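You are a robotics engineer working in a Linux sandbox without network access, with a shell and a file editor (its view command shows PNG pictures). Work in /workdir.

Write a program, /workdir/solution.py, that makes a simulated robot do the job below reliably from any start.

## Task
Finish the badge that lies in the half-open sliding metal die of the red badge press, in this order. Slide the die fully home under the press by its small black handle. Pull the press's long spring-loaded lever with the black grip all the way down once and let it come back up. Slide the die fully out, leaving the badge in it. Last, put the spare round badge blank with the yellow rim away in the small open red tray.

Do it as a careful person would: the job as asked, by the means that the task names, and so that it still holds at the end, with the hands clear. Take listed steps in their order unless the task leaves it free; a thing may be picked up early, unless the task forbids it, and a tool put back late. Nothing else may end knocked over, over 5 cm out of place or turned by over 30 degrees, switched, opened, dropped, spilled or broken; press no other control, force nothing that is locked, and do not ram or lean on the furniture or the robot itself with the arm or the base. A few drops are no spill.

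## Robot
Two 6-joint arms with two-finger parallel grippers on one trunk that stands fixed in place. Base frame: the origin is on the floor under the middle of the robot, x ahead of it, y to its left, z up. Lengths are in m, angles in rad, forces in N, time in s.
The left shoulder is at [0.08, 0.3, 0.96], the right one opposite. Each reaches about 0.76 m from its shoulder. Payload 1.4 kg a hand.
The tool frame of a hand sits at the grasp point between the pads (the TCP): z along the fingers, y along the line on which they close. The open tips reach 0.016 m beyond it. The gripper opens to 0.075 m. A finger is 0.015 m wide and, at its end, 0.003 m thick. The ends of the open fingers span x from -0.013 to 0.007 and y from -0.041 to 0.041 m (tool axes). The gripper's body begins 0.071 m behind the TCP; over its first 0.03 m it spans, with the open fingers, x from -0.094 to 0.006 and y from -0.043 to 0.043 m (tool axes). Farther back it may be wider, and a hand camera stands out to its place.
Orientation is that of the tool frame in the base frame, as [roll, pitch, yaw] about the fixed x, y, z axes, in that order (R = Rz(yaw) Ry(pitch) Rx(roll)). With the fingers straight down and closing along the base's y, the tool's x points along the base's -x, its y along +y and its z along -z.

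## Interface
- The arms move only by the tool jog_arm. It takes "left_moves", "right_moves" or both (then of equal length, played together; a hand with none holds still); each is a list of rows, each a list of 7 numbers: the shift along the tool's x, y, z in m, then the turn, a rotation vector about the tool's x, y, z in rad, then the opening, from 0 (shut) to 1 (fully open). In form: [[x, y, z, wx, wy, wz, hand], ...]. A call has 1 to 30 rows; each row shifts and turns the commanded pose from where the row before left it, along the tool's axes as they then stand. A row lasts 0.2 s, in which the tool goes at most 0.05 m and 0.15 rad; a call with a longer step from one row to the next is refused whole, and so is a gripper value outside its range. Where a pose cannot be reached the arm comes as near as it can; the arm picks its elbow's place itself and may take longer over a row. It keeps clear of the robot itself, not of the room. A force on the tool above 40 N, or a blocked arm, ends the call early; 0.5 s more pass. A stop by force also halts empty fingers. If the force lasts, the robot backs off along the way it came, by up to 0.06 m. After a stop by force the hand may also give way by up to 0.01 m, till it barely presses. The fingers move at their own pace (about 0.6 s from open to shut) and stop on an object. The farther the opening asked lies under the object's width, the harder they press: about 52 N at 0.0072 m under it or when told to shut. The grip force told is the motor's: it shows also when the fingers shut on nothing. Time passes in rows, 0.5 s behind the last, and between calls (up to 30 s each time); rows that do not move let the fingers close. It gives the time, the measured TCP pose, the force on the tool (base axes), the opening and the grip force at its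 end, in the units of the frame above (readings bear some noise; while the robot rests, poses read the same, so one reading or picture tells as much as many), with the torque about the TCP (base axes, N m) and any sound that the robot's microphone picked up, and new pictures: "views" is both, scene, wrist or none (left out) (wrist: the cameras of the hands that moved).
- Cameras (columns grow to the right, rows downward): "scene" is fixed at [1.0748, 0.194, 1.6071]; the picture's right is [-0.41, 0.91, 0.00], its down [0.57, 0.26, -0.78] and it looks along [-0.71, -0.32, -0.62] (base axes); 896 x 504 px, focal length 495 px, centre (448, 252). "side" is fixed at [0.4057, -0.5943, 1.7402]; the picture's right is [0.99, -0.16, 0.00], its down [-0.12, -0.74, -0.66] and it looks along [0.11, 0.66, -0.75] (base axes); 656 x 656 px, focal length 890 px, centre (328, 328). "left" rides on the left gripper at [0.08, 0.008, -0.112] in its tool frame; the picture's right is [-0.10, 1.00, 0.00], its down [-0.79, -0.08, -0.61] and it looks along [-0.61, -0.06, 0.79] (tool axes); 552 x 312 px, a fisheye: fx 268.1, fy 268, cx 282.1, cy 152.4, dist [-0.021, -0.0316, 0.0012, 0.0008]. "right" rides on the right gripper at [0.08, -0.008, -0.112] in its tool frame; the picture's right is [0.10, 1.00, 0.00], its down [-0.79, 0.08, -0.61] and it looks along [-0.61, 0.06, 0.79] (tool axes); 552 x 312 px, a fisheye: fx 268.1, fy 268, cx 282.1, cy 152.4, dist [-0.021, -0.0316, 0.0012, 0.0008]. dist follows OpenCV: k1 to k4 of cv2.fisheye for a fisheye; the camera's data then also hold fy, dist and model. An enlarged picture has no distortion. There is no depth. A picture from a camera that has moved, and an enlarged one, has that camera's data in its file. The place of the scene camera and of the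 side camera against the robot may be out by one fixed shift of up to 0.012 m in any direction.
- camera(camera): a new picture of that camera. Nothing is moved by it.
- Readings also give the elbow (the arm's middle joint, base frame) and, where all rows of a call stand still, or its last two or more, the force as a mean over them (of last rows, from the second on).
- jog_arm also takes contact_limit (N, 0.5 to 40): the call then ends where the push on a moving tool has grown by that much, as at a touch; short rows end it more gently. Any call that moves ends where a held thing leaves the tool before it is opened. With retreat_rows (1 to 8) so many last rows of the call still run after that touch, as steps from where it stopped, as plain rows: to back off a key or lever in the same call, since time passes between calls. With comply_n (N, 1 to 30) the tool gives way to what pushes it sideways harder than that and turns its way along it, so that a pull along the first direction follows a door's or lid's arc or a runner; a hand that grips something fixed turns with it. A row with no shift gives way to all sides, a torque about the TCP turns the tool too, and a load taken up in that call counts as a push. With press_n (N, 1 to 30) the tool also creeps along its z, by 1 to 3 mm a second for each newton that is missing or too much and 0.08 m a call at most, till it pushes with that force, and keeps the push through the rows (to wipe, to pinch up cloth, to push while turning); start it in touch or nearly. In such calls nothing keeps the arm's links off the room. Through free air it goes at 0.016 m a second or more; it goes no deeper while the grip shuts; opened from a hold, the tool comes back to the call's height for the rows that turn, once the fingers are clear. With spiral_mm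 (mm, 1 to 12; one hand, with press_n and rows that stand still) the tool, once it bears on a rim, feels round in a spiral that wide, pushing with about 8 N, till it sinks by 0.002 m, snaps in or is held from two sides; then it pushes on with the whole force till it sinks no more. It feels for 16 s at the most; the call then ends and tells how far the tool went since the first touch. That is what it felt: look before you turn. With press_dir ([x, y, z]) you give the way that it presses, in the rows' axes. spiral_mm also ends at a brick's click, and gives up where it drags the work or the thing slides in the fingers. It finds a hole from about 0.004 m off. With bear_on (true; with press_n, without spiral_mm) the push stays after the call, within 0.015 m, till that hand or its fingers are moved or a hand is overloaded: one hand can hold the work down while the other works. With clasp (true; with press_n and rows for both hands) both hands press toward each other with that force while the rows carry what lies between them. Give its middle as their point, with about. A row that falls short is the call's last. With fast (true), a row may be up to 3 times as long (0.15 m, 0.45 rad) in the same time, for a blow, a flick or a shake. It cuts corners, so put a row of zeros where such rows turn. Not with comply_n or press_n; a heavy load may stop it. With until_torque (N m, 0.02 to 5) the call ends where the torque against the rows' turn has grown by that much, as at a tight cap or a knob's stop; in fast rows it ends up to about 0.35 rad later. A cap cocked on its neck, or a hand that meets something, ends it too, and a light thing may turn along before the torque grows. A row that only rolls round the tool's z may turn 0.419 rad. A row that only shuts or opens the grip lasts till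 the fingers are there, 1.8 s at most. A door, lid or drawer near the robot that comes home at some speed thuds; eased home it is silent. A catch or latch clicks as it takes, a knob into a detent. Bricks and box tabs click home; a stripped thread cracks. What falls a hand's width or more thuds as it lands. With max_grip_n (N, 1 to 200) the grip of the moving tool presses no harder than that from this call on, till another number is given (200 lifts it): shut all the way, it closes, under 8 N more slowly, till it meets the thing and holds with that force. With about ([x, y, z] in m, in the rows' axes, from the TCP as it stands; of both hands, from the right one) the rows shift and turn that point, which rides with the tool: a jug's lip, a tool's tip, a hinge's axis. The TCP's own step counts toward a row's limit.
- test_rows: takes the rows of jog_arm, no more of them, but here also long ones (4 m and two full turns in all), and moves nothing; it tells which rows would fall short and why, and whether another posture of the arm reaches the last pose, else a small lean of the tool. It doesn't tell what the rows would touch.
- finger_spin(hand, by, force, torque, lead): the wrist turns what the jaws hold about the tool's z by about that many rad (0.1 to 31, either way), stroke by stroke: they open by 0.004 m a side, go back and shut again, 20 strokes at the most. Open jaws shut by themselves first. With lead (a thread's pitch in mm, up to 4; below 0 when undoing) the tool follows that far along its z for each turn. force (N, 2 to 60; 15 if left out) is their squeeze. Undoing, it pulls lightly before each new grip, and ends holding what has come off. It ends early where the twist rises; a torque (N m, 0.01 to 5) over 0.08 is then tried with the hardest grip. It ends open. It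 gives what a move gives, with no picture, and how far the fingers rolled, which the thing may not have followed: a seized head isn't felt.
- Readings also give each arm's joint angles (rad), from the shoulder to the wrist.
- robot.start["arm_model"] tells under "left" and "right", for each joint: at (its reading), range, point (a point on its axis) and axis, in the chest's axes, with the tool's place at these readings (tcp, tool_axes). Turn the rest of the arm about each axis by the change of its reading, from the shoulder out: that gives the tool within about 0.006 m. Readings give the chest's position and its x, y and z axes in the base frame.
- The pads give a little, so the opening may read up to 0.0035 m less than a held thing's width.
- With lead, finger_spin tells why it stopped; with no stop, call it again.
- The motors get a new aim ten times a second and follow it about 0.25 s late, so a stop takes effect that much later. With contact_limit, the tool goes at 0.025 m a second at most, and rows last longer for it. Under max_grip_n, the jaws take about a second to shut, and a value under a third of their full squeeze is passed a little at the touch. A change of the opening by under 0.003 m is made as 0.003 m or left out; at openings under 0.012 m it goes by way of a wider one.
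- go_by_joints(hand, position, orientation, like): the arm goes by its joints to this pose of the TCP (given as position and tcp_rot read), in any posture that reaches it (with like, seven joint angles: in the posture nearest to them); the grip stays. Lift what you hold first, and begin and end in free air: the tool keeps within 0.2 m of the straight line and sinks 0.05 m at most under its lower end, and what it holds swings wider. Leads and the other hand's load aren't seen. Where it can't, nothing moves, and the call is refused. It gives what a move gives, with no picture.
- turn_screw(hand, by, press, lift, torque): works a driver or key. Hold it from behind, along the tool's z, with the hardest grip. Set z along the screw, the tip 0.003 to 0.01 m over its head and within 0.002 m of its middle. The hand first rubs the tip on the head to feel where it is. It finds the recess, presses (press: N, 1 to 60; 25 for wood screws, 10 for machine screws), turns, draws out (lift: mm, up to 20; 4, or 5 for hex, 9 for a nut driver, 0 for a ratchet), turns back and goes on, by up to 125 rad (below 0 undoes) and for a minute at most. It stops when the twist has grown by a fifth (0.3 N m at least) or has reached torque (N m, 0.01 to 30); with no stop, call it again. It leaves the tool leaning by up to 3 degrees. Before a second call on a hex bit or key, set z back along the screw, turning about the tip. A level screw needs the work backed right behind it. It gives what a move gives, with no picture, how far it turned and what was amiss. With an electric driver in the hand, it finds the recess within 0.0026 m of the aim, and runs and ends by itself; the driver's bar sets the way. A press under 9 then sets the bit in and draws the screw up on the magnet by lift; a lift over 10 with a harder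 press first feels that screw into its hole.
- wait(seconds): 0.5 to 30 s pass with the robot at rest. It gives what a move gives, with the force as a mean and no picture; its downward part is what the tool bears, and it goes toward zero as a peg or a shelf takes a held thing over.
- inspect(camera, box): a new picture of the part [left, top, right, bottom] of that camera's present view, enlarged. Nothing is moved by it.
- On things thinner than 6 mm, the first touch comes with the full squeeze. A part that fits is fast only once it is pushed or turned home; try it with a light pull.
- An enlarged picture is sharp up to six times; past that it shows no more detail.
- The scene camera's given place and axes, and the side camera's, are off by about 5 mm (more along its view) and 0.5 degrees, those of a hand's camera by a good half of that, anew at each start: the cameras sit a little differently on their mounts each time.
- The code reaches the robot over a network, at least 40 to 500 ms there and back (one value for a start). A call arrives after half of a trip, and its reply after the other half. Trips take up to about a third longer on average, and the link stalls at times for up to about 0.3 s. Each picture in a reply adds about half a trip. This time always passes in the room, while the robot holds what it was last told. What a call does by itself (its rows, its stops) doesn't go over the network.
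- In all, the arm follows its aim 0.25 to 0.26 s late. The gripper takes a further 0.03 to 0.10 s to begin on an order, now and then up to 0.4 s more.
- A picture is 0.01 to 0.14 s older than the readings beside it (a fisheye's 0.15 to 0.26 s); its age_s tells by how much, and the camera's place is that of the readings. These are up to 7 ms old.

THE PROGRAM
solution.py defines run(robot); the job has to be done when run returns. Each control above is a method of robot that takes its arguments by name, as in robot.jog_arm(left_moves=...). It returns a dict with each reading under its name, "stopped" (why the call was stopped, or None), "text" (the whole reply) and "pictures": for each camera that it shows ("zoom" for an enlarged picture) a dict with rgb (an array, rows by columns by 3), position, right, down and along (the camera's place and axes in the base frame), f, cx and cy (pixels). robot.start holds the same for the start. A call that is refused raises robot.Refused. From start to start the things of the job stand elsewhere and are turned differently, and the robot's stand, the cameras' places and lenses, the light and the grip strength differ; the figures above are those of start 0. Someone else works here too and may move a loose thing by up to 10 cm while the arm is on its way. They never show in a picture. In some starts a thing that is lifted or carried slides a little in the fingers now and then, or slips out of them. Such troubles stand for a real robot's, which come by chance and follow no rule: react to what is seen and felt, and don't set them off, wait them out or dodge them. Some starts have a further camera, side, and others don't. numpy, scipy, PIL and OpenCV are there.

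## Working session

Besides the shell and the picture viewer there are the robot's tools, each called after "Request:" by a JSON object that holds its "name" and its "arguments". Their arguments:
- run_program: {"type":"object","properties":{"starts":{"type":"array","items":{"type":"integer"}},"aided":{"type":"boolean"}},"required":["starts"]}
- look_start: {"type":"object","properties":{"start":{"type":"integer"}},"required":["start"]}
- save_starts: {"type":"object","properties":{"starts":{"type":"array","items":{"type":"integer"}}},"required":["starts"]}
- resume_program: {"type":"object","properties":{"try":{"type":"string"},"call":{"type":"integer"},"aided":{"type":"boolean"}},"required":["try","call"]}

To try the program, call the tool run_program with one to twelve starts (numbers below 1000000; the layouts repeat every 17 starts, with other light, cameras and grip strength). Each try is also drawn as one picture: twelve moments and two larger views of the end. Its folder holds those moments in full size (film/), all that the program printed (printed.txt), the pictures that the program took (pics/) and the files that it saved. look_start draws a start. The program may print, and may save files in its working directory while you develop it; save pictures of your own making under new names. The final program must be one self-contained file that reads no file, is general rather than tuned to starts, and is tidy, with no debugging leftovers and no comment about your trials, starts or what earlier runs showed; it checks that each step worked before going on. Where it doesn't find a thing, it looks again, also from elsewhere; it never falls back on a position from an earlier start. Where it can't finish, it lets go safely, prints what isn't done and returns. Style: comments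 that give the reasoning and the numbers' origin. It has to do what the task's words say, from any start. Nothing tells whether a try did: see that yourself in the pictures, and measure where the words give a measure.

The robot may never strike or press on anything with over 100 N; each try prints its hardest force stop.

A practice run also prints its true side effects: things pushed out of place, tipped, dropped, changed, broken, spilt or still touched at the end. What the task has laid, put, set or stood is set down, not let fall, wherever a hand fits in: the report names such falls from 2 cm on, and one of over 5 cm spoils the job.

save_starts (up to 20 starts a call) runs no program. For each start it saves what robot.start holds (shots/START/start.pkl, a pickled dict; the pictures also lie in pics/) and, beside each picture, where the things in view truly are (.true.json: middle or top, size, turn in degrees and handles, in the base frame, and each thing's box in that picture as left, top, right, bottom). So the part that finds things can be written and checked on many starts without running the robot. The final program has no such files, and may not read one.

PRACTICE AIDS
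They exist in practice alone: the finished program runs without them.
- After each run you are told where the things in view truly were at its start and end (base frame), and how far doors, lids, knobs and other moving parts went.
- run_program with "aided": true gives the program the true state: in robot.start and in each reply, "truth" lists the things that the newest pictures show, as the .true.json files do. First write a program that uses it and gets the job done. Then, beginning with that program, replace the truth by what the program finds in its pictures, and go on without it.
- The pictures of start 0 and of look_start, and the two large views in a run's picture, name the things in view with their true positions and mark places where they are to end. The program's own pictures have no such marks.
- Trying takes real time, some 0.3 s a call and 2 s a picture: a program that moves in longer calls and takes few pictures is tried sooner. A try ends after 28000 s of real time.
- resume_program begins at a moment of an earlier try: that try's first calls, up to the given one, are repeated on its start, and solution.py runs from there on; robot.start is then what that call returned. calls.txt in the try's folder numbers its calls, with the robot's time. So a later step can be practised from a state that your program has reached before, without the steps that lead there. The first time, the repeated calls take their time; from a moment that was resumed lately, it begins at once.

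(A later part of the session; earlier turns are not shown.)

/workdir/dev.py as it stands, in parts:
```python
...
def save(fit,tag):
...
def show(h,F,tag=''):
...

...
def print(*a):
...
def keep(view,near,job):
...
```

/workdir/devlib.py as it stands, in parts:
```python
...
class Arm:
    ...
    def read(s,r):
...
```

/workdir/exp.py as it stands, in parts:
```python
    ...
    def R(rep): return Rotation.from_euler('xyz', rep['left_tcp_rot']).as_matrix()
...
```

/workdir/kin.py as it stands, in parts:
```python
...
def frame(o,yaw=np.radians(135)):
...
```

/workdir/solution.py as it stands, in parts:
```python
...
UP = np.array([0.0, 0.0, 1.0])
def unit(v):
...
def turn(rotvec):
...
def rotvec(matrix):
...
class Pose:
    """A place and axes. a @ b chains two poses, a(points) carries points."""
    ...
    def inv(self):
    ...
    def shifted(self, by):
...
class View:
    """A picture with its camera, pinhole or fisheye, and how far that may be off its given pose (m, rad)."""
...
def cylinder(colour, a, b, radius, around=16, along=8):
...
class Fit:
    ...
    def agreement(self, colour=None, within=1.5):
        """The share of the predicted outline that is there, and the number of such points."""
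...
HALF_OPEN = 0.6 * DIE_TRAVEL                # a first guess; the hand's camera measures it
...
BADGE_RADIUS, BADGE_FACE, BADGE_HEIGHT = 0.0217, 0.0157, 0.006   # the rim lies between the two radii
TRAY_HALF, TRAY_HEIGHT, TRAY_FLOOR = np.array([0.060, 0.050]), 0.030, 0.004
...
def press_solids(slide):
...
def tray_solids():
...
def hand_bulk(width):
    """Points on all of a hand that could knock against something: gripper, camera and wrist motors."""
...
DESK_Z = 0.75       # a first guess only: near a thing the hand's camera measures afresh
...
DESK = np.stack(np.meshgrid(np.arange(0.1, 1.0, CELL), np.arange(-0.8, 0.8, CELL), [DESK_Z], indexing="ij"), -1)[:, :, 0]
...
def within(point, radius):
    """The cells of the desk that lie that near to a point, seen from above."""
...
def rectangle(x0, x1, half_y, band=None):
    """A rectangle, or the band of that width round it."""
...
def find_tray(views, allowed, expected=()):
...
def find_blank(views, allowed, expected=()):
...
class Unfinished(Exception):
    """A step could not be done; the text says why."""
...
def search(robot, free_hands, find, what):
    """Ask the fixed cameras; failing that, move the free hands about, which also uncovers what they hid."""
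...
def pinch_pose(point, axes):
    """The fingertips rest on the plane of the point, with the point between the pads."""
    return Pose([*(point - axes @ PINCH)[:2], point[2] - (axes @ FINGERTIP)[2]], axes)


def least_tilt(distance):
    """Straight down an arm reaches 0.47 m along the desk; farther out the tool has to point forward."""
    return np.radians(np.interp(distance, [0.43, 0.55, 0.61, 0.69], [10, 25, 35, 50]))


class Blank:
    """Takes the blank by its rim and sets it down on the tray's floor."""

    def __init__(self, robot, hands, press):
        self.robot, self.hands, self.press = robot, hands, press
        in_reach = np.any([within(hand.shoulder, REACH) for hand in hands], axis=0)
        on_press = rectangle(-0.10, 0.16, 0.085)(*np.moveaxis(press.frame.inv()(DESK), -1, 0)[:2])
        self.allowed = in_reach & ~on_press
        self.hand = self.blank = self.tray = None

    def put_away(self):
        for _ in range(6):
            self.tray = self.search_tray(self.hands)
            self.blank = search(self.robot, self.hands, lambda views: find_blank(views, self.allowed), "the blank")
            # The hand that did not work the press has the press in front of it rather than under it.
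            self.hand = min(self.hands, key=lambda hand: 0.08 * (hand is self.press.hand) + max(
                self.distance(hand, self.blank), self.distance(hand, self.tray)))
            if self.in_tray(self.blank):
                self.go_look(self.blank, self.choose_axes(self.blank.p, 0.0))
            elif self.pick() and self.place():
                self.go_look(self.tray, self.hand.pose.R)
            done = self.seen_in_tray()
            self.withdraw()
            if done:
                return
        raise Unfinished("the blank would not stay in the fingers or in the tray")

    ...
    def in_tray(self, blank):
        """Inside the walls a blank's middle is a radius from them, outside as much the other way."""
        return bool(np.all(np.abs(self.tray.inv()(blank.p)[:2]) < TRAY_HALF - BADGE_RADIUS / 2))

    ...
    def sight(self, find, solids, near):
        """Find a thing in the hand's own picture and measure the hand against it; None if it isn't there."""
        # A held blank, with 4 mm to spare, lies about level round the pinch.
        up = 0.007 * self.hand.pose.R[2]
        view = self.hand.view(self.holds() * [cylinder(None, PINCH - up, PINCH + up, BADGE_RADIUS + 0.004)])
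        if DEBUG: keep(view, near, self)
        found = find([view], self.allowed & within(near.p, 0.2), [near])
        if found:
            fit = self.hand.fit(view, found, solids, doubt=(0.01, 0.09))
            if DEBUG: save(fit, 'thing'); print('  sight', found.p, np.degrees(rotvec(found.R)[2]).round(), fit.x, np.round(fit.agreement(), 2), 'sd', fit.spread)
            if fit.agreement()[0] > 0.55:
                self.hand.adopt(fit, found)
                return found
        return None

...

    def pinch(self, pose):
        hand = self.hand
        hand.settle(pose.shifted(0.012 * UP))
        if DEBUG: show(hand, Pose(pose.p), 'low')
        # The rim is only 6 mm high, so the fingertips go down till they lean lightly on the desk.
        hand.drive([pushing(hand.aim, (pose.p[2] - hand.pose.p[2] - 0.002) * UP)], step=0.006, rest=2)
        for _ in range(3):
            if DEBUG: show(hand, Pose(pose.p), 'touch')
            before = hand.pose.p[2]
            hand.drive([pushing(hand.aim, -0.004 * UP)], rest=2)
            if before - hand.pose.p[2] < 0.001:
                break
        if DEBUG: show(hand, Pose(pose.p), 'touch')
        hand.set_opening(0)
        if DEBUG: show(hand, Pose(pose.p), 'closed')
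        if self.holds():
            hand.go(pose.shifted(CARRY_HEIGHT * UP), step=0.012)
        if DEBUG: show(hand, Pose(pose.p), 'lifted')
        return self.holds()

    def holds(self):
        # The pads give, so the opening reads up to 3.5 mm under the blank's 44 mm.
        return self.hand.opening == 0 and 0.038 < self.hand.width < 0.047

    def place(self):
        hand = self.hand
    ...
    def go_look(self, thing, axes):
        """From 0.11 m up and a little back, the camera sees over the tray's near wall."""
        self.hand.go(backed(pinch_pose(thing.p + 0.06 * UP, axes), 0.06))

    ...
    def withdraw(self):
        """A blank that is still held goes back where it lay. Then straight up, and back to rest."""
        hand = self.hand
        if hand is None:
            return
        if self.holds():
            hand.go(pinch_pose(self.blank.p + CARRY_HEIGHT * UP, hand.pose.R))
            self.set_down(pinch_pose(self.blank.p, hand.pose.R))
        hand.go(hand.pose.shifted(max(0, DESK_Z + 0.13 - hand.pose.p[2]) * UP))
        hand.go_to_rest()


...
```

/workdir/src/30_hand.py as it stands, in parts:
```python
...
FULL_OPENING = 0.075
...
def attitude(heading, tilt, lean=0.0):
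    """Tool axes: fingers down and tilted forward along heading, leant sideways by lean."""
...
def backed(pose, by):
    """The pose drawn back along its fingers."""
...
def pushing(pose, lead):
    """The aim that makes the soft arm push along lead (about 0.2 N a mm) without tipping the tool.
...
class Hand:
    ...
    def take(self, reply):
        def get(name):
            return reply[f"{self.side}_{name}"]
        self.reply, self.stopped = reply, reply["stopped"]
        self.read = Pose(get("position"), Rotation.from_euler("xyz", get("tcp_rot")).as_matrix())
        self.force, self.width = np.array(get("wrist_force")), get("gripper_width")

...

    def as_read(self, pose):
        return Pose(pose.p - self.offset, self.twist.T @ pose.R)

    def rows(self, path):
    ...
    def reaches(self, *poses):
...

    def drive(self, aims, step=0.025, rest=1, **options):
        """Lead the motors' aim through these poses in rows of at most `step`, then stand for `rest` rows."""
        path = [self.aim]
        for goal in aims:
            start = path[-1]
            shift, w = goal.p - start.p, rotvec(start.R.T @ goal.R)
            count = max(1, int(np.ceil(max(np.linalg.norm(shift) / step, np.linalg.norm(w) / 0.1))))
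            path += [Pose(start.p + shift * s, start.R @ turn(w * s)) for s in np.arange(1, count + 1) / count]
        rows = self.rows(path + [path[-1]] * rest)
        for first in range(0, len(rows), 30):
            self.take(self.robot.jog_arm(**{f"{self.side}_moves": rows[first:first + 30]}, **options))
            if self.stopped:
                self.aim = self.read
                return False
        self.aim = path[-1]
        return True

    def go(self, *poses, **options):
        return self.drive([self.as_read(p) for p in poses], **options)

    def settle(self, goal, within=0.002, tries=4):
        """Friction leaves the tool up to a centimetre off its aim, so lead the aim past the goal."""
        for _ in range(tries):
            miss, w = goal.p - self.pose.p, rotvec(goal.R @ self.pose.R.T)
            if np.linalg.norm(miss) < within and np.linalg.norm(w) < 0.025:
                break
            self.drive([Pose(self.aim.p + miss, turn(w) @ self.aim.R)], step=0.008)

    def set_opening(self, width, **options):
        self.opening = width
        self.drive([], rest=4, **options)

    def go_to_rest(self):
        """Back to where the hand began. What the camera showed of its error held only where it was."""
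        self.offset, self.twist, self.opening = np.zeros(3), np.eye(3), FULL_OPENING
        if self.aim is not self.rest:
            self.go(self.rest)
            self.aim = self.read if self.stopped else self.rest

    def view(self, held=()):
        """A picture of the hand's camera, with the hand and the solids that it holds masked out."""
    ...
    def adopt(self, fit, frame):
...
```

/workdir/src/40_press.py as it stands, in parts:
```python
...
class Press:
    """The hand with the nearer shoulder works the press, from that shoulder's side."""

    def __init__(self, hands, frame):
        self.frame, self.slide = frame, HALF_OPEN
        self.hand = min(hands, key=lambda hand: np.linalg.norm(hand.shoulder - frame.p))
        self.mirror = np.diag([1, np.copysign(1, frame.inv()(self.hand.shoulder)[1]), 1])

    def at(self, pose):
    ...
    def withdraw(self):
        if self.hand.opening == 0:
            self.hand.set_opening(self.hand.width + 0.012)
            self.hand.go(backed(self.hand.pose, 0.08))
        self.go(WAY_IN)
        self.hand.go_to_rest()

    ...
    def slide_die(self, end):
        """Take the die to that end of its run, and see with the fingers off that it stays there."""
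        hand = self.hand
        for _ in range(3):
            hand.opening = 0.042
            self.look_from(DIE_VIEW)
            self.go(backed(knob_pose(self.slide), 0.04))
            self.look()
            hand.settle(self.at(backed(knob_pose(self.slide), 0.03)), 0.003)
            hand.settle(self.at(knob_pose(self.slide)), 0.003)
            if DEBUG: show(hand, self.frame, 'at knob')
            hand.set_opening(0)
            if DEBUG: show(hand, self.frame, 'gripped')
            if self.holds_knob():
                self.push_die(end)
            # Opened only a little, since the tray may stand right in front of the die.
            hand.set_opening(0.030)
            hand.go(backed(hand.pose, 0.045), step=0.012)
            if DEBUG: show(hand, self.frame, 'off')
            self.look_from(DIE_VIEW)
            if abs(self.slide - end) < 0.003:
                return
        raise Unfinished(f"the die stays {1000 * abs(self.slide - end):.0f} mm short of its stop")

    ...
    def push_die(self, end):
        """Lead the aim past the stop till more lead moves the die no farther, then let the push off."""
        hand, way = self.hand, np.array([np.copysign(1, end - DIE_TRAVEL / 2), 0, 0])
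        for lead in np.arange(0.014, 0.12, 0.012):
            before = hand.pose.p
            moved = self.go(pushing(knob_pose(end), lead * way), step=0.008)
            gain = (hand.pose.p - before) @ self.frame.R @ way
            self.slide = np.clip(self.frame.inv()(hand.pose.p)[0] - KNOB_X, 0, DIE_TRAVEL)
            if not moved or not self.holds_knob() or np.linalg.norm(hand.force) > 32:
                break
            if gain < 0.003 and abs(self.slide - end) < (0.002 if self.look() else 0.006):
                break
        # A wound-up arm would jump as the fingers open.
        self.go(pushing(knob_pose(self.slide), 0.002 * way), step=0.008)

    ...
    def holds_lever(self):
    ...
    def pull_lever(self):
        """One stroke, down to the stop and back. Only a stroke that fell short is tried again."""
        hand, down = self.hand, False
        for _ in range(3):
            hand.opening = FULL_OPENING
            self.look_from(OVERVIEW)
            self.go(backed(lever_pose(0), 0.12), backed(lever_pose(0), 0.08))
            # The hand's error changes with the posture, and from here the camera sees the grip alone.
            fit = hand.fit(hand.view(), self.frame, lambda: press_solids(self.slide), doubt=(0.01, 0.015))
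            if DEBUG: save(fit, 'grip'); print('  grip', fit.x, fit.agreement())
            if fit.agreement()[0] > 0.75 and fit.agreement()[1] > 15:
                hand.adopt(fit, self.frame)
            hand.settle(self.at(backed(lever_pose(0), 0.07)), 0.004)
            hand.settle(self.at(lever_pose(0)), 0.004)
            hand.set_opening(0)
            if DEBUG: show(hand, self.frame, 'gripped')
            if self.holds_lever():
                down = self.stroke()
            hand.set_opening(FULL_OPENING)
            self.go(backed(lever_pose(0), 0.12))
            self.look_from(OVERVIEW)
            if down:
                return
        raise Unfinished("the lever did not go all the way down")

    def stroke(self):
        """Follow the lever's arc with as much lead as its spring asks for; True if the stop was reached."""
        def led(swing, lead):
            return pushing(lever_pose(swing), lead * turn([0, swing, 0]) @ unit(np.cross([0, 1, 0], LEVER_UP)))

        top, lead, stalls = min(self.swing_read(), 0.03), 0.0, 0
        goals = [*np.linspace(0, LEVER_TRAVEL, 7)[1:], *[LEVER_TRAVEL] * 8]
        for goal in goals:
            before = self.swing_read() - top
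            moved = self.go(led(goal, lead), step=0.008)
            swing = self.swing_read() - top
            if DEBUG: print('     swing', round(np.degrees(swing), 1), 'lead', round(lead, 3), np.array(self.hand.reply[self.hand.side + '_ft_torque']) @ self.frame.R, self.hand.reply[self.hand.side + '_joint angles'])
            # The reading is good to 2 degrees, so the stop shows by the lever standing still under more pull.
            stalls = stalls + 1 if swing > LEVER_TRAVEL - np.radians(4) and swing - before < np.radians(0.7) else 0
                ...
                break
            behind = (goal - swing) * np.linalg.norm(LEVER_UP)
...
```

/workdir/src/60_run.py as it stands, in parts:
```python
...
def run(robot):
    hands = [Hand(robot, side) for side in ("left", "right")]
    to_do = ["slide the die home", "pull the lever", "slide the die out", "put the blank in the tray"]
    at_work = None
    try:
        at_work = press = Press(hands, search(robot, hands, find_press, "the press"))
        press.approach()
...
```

```bash
cd /workdir && cp -r src src_v1 && cat > src/00_head.py <<'EOF'
"""Finish the badge in the badge press, then put the spare blank in the red tray.

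The fixed cameras tell roughly where the things are. The arms' own readings are
up to a centimetre and some degrees off, so before every grasp the hand's camera
fits the thing's outline and so measures where the hand is against it. Each step
is checked by picture or by feel and is tried again if it did not take.
"""
import cv2
import numpy as np
from scipy import ndimage
from scipy.spatial import ConvexHull
from scipy.spatial.transform import Rotation
DEBUG = True
EOF
python3 - <<'EOF'
import re
def sub(path, old, new):
    s = open(path).read()
    assert s.count(old) == 1, (path, old, s.count(old))
    open(path, 'w').write(s.replace(old, new))

p = 'src/30_hand.py'
sub(p, "        self.reply, self.stopped = reply, reply[\"stopped\"]\n",
       "        self.stopped = reply[\"stopped\"]\n        if DEBUG: self.reply = reply\n")
sub(p, '''        """Lead the motors' aim through these poses in rows of at most `step`, then stand for `rest` rows."""
        path = [self.aim]
''', '''        """Lead the aim through these poses in rows of at most `step`, then stand `rest` rows; False if stopped."""
        path, lead, lead_turn = [self.aim], self.aim.p - self.read.p, self.aim.R @ self.read.R.T
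''')
sub(p, '''        for first in range(0, len(rows), 30):
            self.take(self.robot.jog_arm(**{f"{self.side}_moves": rows[first:first + 30]}, **options))
            if self.stopped:
                self.aim = self.read
                return False
        self.aim = path[-1]
        return True
''', '''        fell_short = False
        for first in range(0, len(rows), 30):
            reply = self.robot.jog_arm(**{f"{self.side}_moves": rows[first:first + 30]}, **options)
            self.take(reply)
            if DEBUG: note(self, reply)
            if self.stopped:
                self.aim = self.read
                return False
            fell_short |= "out of reach" in reply["text"]
        # Where a row falls short the motors' aim stays behind too, about as far from the tool as before.
        self.aim = Pose(self.read.p + lead, lead_turn @ self.read.R) if fell_short else path[-1]
        return True
''')
sub(p, '''        for _ in range(tries):
            miss, w = goal.p - self.pose.p, rotvec(goal.R @ self.pose.R.T)
            if np.linalg.norm(miss) < within and np.linalg.norm(w) < 0.025:
                break
            self.drive([Pose(self.aim.p + miss, turn(w) @ self.aim.R)], step=0.008)

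    def set_opening(self, width, **options):
        self.opening = width
        self.drive([], rest=4, **options)

    def go_to_rest(self):
        """Back to where the hand began. What the camera showed of its error held only where it was."""
        self.offset, self.twist, self.opening = np.zeros(3), np.eye(3), FULL_OPENING
        if self.aim is not self.rest:
            self.go(self.rest)
            self.aim = self.read if self.stopped else self.rest
''', '''        for _ in range(tries):
            miss, w = goal.p - self.pose.p, rotvec(goal.R @ self.pose.R.T)
            if np.linalg.norm(miss) < tolerance and np.linalg.norm(w) < 0.025:
                break
            if not self.drive([Pose(self.aim.p + miss, turn(w) @ self.aim.R)], step=0.008):
                break

    def set_opening(self, width):
        self.opening = width
        # Four rows outlast the 0.6 s that the fingers take.
        self.drive([], rest=4)

    def go_to_rest(self):
        """Back to where the hand began. What the camera showed of its error held only where it was."""
        self.offset, self.twist, self.opening = np.zeros(3), np.eye(3), FULL_OPENING
        if np.linalg.norm(self.aim.p - self.rest.p) > 0.001:
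            self.go(self.rest)
''')
sub(p, "def settle(self, goal, within=0.002, tries=4):", "def settle(self, goal, tolerance=0.002, tries=4):")
sub(p, "def drive(self, aims, step=0.025, rest=1, **options):", "def drive(self, aims, step=0.025, rest=1):")
sub(p, "rows[first:first + 30]}, **options)", "rows[first:first + 30]})")
sub(p, '''    def go(self, *poses, **options):
        return self.drive([self.as_read(p) for p in poses], **options)''',
'''    def go(self, *poses, step=0.025):
        return self.drive([self.as_read(pose) for pose in poses], step)''')

p = 'src/40_press.py'
sub(p, '''    def __init__(self, hands, frame):
        self.frame, self.slide = frame, HALF_OPEN
        self.hand = min(hands, key=lambda hand: np.linalg.norm(hand.shoulder - frame.p))
        self.mirror = np.diag([1, np.copysign(1, frame.inv()(self.hand.shoulder)[1]), 1])
''', '''    def __init__(self, robot, hands):
        self.frame, self.slide = search(robot, hands, find_press, "the press"), HALF_OPEN
        self.hand = min(hands, key=lambda hand: np.linalg.norm(hand.shoulder - self.frame.p))
        self.mirror = np.diag([1, np.copysign(1, self.frame.inv()(self.hand.shoulder)[1]), 1])
''')
sub(p, '''    def go(self, *poses, **options):
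        done = self.hand.go(*map(self.at, poses), **options)
        if DEBUG: show(self.hand, self.frame, 'go')
        return done
''', '''    def go(self, *poses, step=0.025):
        return self.hand.go(*map(self.at, poses), step=step)
''')
sub(p, '''        if self.holds_lever():
            # Going back with the lever keeps the spring from flinging it against its upper stop.
''', '''        if self.hand.holds():
            # Going back with the lever keeps the spring from flinging it against its upper stop.
''')
sub(p, '''        if self.hand.opening == 0:
            self.hand.set_opening(self.hand.width + 0.012)''', '''        if self.hand.holds():
            self.hand.set_opening(self.hand.width + 0.012)''')
sub(p, "            if DEBUG: print('     swing'", "            if DEBUG: show(self.hand, self.frame, 'pull')\n            if DEBUG: print('     swing'")
sub(p, "            gain = (hand.pose.p - before) @ self.frame.R @ way\n", "            if DEBUG: show(hand, self.frame, 'push')\n            gain = (hand.pose.p - before) @ self.frame.R @ way\n")

p = 'src/30_hand.py'
sub(p, '''    def as_read(self, pose):''', '''    def holds(self):
        """Told to shut, the fingers stay apart only if something is between them."""
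        return self.opening == 0 and self.width > 0.003

    def as_read(self, pose):''')

p = 'src/60_run.py'
sub(p, '''Press(hands, search(robot, hands, find_press, "the press"))''', "Press(robot, hands)")
EOF
cat > src/50_blank.py <<'EOF'
# ---------------------------------------------------------------- putting the blank away

FINGERTIPS = np.array([[0.006, 0.0, 0.0165], [-0.006, 0.0, 0.0165]])    # the two edges of the fingers' ends
PINCH = np.array([0.001, 0.0, 0.0135])      # the middle of the part of the pads that a flat thing touches
PINCH_OPENING = 0.064                       # 10 mm of room on either side of the blank
CARRY_HEIGHT = TRAY_HEIGHT + 0.017          # over the tray's wall by more than the arm sags
REACH = 0.72                                # from a shoulder along the desk, with the tool tilted far
LEAST_ROOM = 0.003                          # about what the hand's camera errs by, close up
MOVED = 0.04                                # more than the fixed cameras err by


def pinch_pose(point, axes):
    """The fingertips rest on the plane of the point, with the point between the pads."""
    return Pose([*(point - axes @ PINCH)[:2], point[2] - (FINGERTIPS @ axes[2]).min()], axes)


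def least_tilt(distance):
    """Straight down an arm reaches 0.47 m along the desk; farther out the tool has to point forward."""
    return np.radians(np.interp(distance, [0.43, 0.55, 0.61, 0.69], [10, 25, 35, 50]))


def distance(hand, thing):
    return np.linalg.norm((thing.p - hand.shoulder)[:2])


class Blank:
    """Takes the blank by its rim and sets it down on the tray's floor."""

    def __init__(self, robot, hands, press):
        self.robot, self.hands, self.press = robot, hands, press
        in_reach = np.any([within(hand.shoulder, REACH) for hand in hands], axis=0)
        # The press's plate, with 2 cm round it, is as red as the tray and has a badge on it too.
        on_press = rectangle(-0.10, 0.16, 0.085)(*np.moveaxis(press.frame.inv()(DESK), -1, 0)[:2])
        self.allowed = in_reach & ~on_press
        self.hand = self.blank = self.tray = None

    def put_away(self):
        """Every round starts from fresh pictures, so a blank that was moved or slipped out is simply fetched anew."""
        for _ in range(6):
            self.tray = self.search_tray(self.hands)
            self.blank = search(self.robot, self.hands, lambda views: find_blank(views, self.allowed), "the blank")
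            over_tray = self.choose_hand()
            done = (self.in_tray(self.blank) or self.pick() and self.place()) and self.seen_in_tray(over_tray)
            self.withdraw()
            if done:
                return
        raise Unfinished("the blank would not stay in the fingers or in the tray")

    def search_tray(self, free_hands):
        return search(self.robot, free_hands, lambda views: find_tray(views, self.allowed), "the tray")

    def in_tray(self, blank):
        """Inside the walls a blank's middle is a radius from them, outside as much the other way."""
        return bool(np.all(np.abs(self.tray.inv()(blank.p)[:2]) < TRAY_HALF - BADGE_RADIUS / 2))

    def choose_hand(self):
        """Take the nearer hand that gets to both things, and tell its attitude over the tray."""
        def effort(hand):
            # The hand that worked the press would have to reach across its front.
            return max(distance(hand, self.blank), distance(hand, self.tray)) + 0.08 * (hand is self.press.hand)

        for self.hand in sorted(self.hands, key=effort):
            over_tray = self.choose_axes(self.tray.p, 0.0, avoid_tray=False)
            if over_tray is not None and (self.in_tray(self.blank) or self.choose_axes(self.blank.p, 0.0) is not None):
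                return over_tray
        raise Unfinished("neither hand gets to both the blank and the tray without knocking against something")

    def room(self, pose, avoid_tray=True):
        """How near the hand comes to the press and the tray on its way in along the fingers."""
        bulk = hand_bulk(PINCH_OPENING)
        points = np.vstack([backed(pose, by)(bulk) for by in (0, 0.04, 0.10)])
        bodies = [(self.press.frame, press_solids(self.press.slide))] + avoid_tray * [(self.tray, tray_solids())]
        return min(solid.distance(frame.inv()(points)) for frame, solids in bodies for solid in solids)

    def choose_axes(self, point, wanted_tilt, avoid_tray=True):
        """Of the attitudes that the arm reaches there, the plainest that keeps 3 cm of room; or None."""
        out = (point - self.hand.shoulder)[:2]
        least = least_tilt(np.linalg.norm(out))
        options = []
        for swerve in np.radians(np.arange(-90, 91, 15)):
            for tilt in np.radians([-20, -10, 0, 10, 20, 25, 30, 35, 40, 45, 50]):
                cost = 0.5 * abs(swerve) + abs(tilt - max(wanted_tilt, least)) + 3 * max(0, least - tilt)
                options.append((cost, pinch_pose(point, attitude(np.arctan2(out[1], out[0]) + swerve, tilt))))
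        rooms = [self.room(pose, avoid_tray) for _, pose in options]
        options = [(cost + 60 * max(0, 0.03 - room), pose)
                   for (cost, pose), room in zip(options, rooms) if room > LEAST_ROOM]
        for cost, pose in sorted(options, key=lambda option: option[0]):
            # The camera's corrections and the push on the desk take the aim up to 15 mm farther or nearer.
            beside = [pose.shifted([*by * unit(out), -0.012]) for by in (0.015, -0.015)]
            if self.hand.reaches(backed(pose, 0.12), backed(pose, 0.05), pose, *beside):
                if DEBUG: print('  axes', self.hand.side, 'cost', round(cost, 2), 'room', round(self.room(pose, avoid_tray), 3), 'tilt', np.degrees(np.arccos(-pose.R[2, 2])).round(), 'heading', np.degrees(np.arctan2(-pose.R[1, 0], -pose.R[0, 0])).round())
                return pose.R
        return None

    def view(self):
        # A held blank, with 4 mm to spare, lies about level round the pinch.
        up = 0.007 * self.hand.pose.R[2]
        return self.hand.view(self.hand.holds() * [cylinder(None, PINCH - up, PINCH + up, BADGE_RADIUS + 0.004)])

    def sight(self, view, find, solids, near):
        """Find a thing in the hand's own picture and measure the hand against it; None if it isn't there."""
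        if DEBUG: keep(view, near, self)
        found = find([view], self.allowed & within(near.p, 0.2), [near])
        if found is None:
            return None
        fit = self.hand.fit(view, found, solids, doubt=(0.01, 0.09))
        if DEBUG: save(fit, 'thing'); print('  sight', found.p, np.degrees(rotvec(found.R)[2]).round(), fit.x, np.round(fit.agreement(), 2))
        if fit.agreement()[0] < 0.55:
            return None
        self.hand.adopt(fit, found)
        view.pose = self.hand.pose @ self.hand.mount
        return found

    def pick(self):
        """Come down on the blank in stages, looking at each, since it or the tray may be moved meanwhile."""
        hand = self.hand
        hand.opening = PINCH_OPENING
        # Taken at the tilt that the tray asks for, the blank comes down level there.
        tilt = min(least_tilt(distance(hand, self.tray)), np.radians(35))
        for _ in range(4):
            planned = self.blank
            axes = self.choose_axes(planned.p, tilt)
            if axes is None:
                return False
            for back in (0.12, 0.055, 0.025):
                hand.go(backed(pinch_pose(self.blank.p, axes), back))
                if DEBUG: show(hand, Pose(self.blank.p), 'above')
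                view = self.view()
                seen = self.sight(view, find_blank, blank_solids, self.blank)
                if seen is None:
                    return False
                self.blank = seen
                self.tray = find_tray([view], self.allowed & within(seen.p, 0.18)) or self.tray
                if DEBUG: print('  tray now', self.tray.p, 'room', self.room(pinch_pose(seen.p, axes)))
                if np.linalg.norm(seen.p - planned.p) > MOVED or self.room(pinch_pose(seen.p, axes)) < LEAST_ROOM:
                    break
            else:
                return self.pinch(pinch_pose(self.blank.p, axes))
            hand.go(backed(pinch_pose(planned.p, axes), 0.12))
        return False

    def pinch(self, pose):
        hand = self.hand
        hand.settle(pose.shifted(0.012 * UP))
        if DEBUG: show(hand, Pose(pose.p), 'low')
        # The rim is only 6 mm high, so the fingertips go down till they lean lightly on the desk.
        hand.drive([pushing(hand.aim, (pose.p[2] - hand.pose.p[2] - 0.002) * UP)], step=0.006, rest=2)
        for _ in range(3):
            before = hand.pose.p[2]
            hand.drive([pushing(hand.aim, -0.004 * UP)], rest=2)
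            if before - hand.pose.p[2] < 0.001:
                break
        if DEBUG: show(hand, Pose(pose.p), 'touch')
        hand.set_opening(0)
        if DEBUG: show(hand, Pose(pose.p), 'closed')
        # The pads give, so across the middle the opening reads up to 3.5 mm under the blank's 44 mm.
        if not 0.038 < hand.width < 0.047:
            hand.set_opening(PINCH_OPENING)
            return False
        hand.go(pose.shifted(CARRY_HEIGHT * UP), step=0.012)
        if DEBUG: show(hand, Pose(pose.p), 'lifted')
        return hand.holds()

    def place(self):
        """Carry the blank low, so that a slip does no harm, and look at the tray short of it and over it."""
        hand = self.hand
        tilt = np.arccos(-hand.pose.R[2, 2])
        for _ in range(4):
            planned = self.tray
            axes = self.choose_axes(planned.p + TRAY_FLOOR * UP, tilt, avoid_tray=False)
            if axes is None:
                return False
            ahead = unit([*axes[:2, 2] - axes[:2, 0], 0])
            for short in (0.06, 0.0):
                hand.go(pinch_pose(self.tray.p - short * ahead + CARRY_HEIGHT * UP, axes), step=0.015)
                if DEBUG: show(hand, Pose(self.tray.p), 'carry')
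                if not hand.holds():
                    return False
                seen = self.sight(self.view(), find_tray, tray_solids, self.tray)
                self.tray = seen or self.search_tray([other for other in self.hands if other is not hand])
                if seen is None or np.linalg.norm(seen.p - planned.p) > MOVED:
                    break
            else:
                floor = pinch_pose(self.tray.p + TRAY_FLOOR * UP, axes)
                if not self.lower(floor):
                    return False
                self.let_go(floor)
                return True
        return False

    def lower(self, pose):
        """True if the hand got down to within a centimetre."""
        self.hand.settle(pose.shifted(0.038 * UP), 0.005)
        # No push here: the tray is light and would be dragged along.
        self.hand.settle(pose.shifted(0.001 * UP), 0.003, tries=2)
        if DEBUG: show(self.hand, Pose(pose.p), 'down')
        return self.hand.pose.p[2] - pose.p[2] < 0.01

    def let_go(self, pose):
        # 6 mm a side frees the blank and keeps the fingers off the tray's walls.
        self.hand.set_opening(2 * BADGE_RADIUS + 0.012)
        self.hand.go(pose.shifted(0.05 * UP), step=0.012)

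    def seen_in_tray(self, axes):
        """From 0.11 m up and a little back, the camera sees over the tray's near wall."""
        self.hand.go(backed(pinch_pose(self.tray.p + 0.06 * UP, axes), 0.06))
        view, near = self.view(), self.allowed & within(self.tray.p, 0.15)
        tray, blank = find_tray([view], near, [self.tray]), find_blank([view], near)
        if tray is None or blank is None:
            return False
        self.tray = tray
        if DEBUG: print('  in tray', tray.inv()(blank.p))
        return self.in_tray(blank)

    def withdraw(self):
        """A blank that is still held goes back where it lay. Then straight up, and back to rest."""
        hand = self.hand
        if hand is None:
            return
        if hand.holds():
            hand.go(pinch_pose(np.r_[hand.pose(PINCH)[:2], DESK_Z + CARRY_HEIGHT], hand.pose.R),
                    self.taken_at.shifted(CARRY_HEIGHT * UP), step=0.015)
            self.lower(self.taken_at)
            self.let_go(self.taken_at)
        hand.go(hand.pose.shifted(max(0, DESK_Z + 0.13 - hand.pose.p[2]) * UP))
        hand.go_to_rest()
EOF
python3 - <<'EOF'
def sub(path, old, new):
    s = open(path).read()
    assert s.count(old) == 1, (path, old, s.count(old))
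    open(path, 'w').write(s.replace(old, new))
p='/workdir/src/50_blank.py'
sub(p,"self.hand = self.blank = self.tray = None","self.hand = self.blank = self.tray = self.taken_at = None")
sub(p,"    def pinch(self, pose):\n        hand = self.hand\n","    def pinch(self, pose):\n        hand, self.taken_at = self.hand, pose\n")
EOF
cat >> dev.py <<'EOF'

LAST = {}
def note(hand, reply):
    for line in reply['text'].splitlines():
        if any(w in line for w in ('out of reach', 'sound', 'heard', 'thud', 'click', 'stopped', 'left the')):
            print('  !!', reply['t'], line[:200])
    if reply['stopped']: print('  !! stopped', reply['stopped'])
_View_init = View.__init__
def watch(robot):
    camera = robot.camera
    def logged(**k):
        r = camera(**k)
        for t in r.get('truth') or []:
            if t['name'] == 'badge tin' or t['name'] == 'badge blank' and t.get('yaw') != -45:
                c = np.array(t['centre'])
                if t['name'] not in LAST or np.linalg.norm(c - LAST[t['name']]) > 0.006:
                    print('  ## truth', r['t'], t['name'], c, t.get('yaw'))
                    LAST[t['name']] = c
        return r
    robot.camera = logged
_run = run
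def run(robot):
    watch(robot)
    _run(robot)
EOF
cat > mk.sh <<'EOF'
#!/bin/sh
# mk.sh exp.py -> library + dev helpers + experiment;  mk.sh -> the tidy program
cd /workdir
python3 - "$@" <<'PY'
import glob, sys
parts = [open(f).read().strip('\n') for f in sorted(glob.glob('src/*.py'))]
text = '\n\n\n'.join(parts) + '\n'
if len(sys.argv) > 1:
    text += open('dev.py').read() + '\n' + open(sys.argv[1]).read()
else:
    text = ''.join(l for l in text.splitlines(True) if 'DEBUG' not in l)
open('solution.py', 'w').write(text)
PY
python3 -m py_compile solution.py
EOF
: > exp.py; ./mk.sh exp.py; python3 - <<'EOF'
import time,pickle
exec(open('/workdir/solution.py').read())
t=time.time(); 
for i in range(10): hand_bulk(0.064)
builtins.print('bulk',(time.time()-t)/10, hand_bulk(0.064).shape); t=time.time()
for i in range(10): press_solids(0.064)
builtins.print('press',(time.time()-t)/10)
EOF
```

```text
bulk 0.0016263246536254883 (392, 3)
press 0.002057933807373047
```

```bash
cd /workdir && python3 - <<'EOF'
def sub(path, old, new):
    s = open(path).read()
    assert s.count(old) == 1, (path, old, s.count(old))
    open(path, 'w').write(s.replace(old, new))
p='/workdir/src/50_blank.py'
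sub(p,'''        self.allowed = in_reach & ~on_press
''','''        self.allowed = in_reach & ~on_press
        self.bulk, self.press_body = hand_bulk(PINCH_OPENING), (press.frame, press_solids(press.slide))
''')
sub(p,'''        bulk = hand_bulk(PINCH_OPENING)
        points = np.vstack([backed(pose, by)(bulk) for by in (0, 0.04, 0.10)])
        bodies = [(self.press.frame, press_solids(self.press.slide))] + avoid_tray * [(self.tray, tray_solids())]
''','''        points = np.vstack([backed(pose, by)(self.bulk) for by in (0, 0.04, 0.10)])
        bodies = [self.press_body] + avoid_tray * [(self.tray, tray_solids())]
''')
EOF
./mk.sh exp.py
```

```text
(no output)
```

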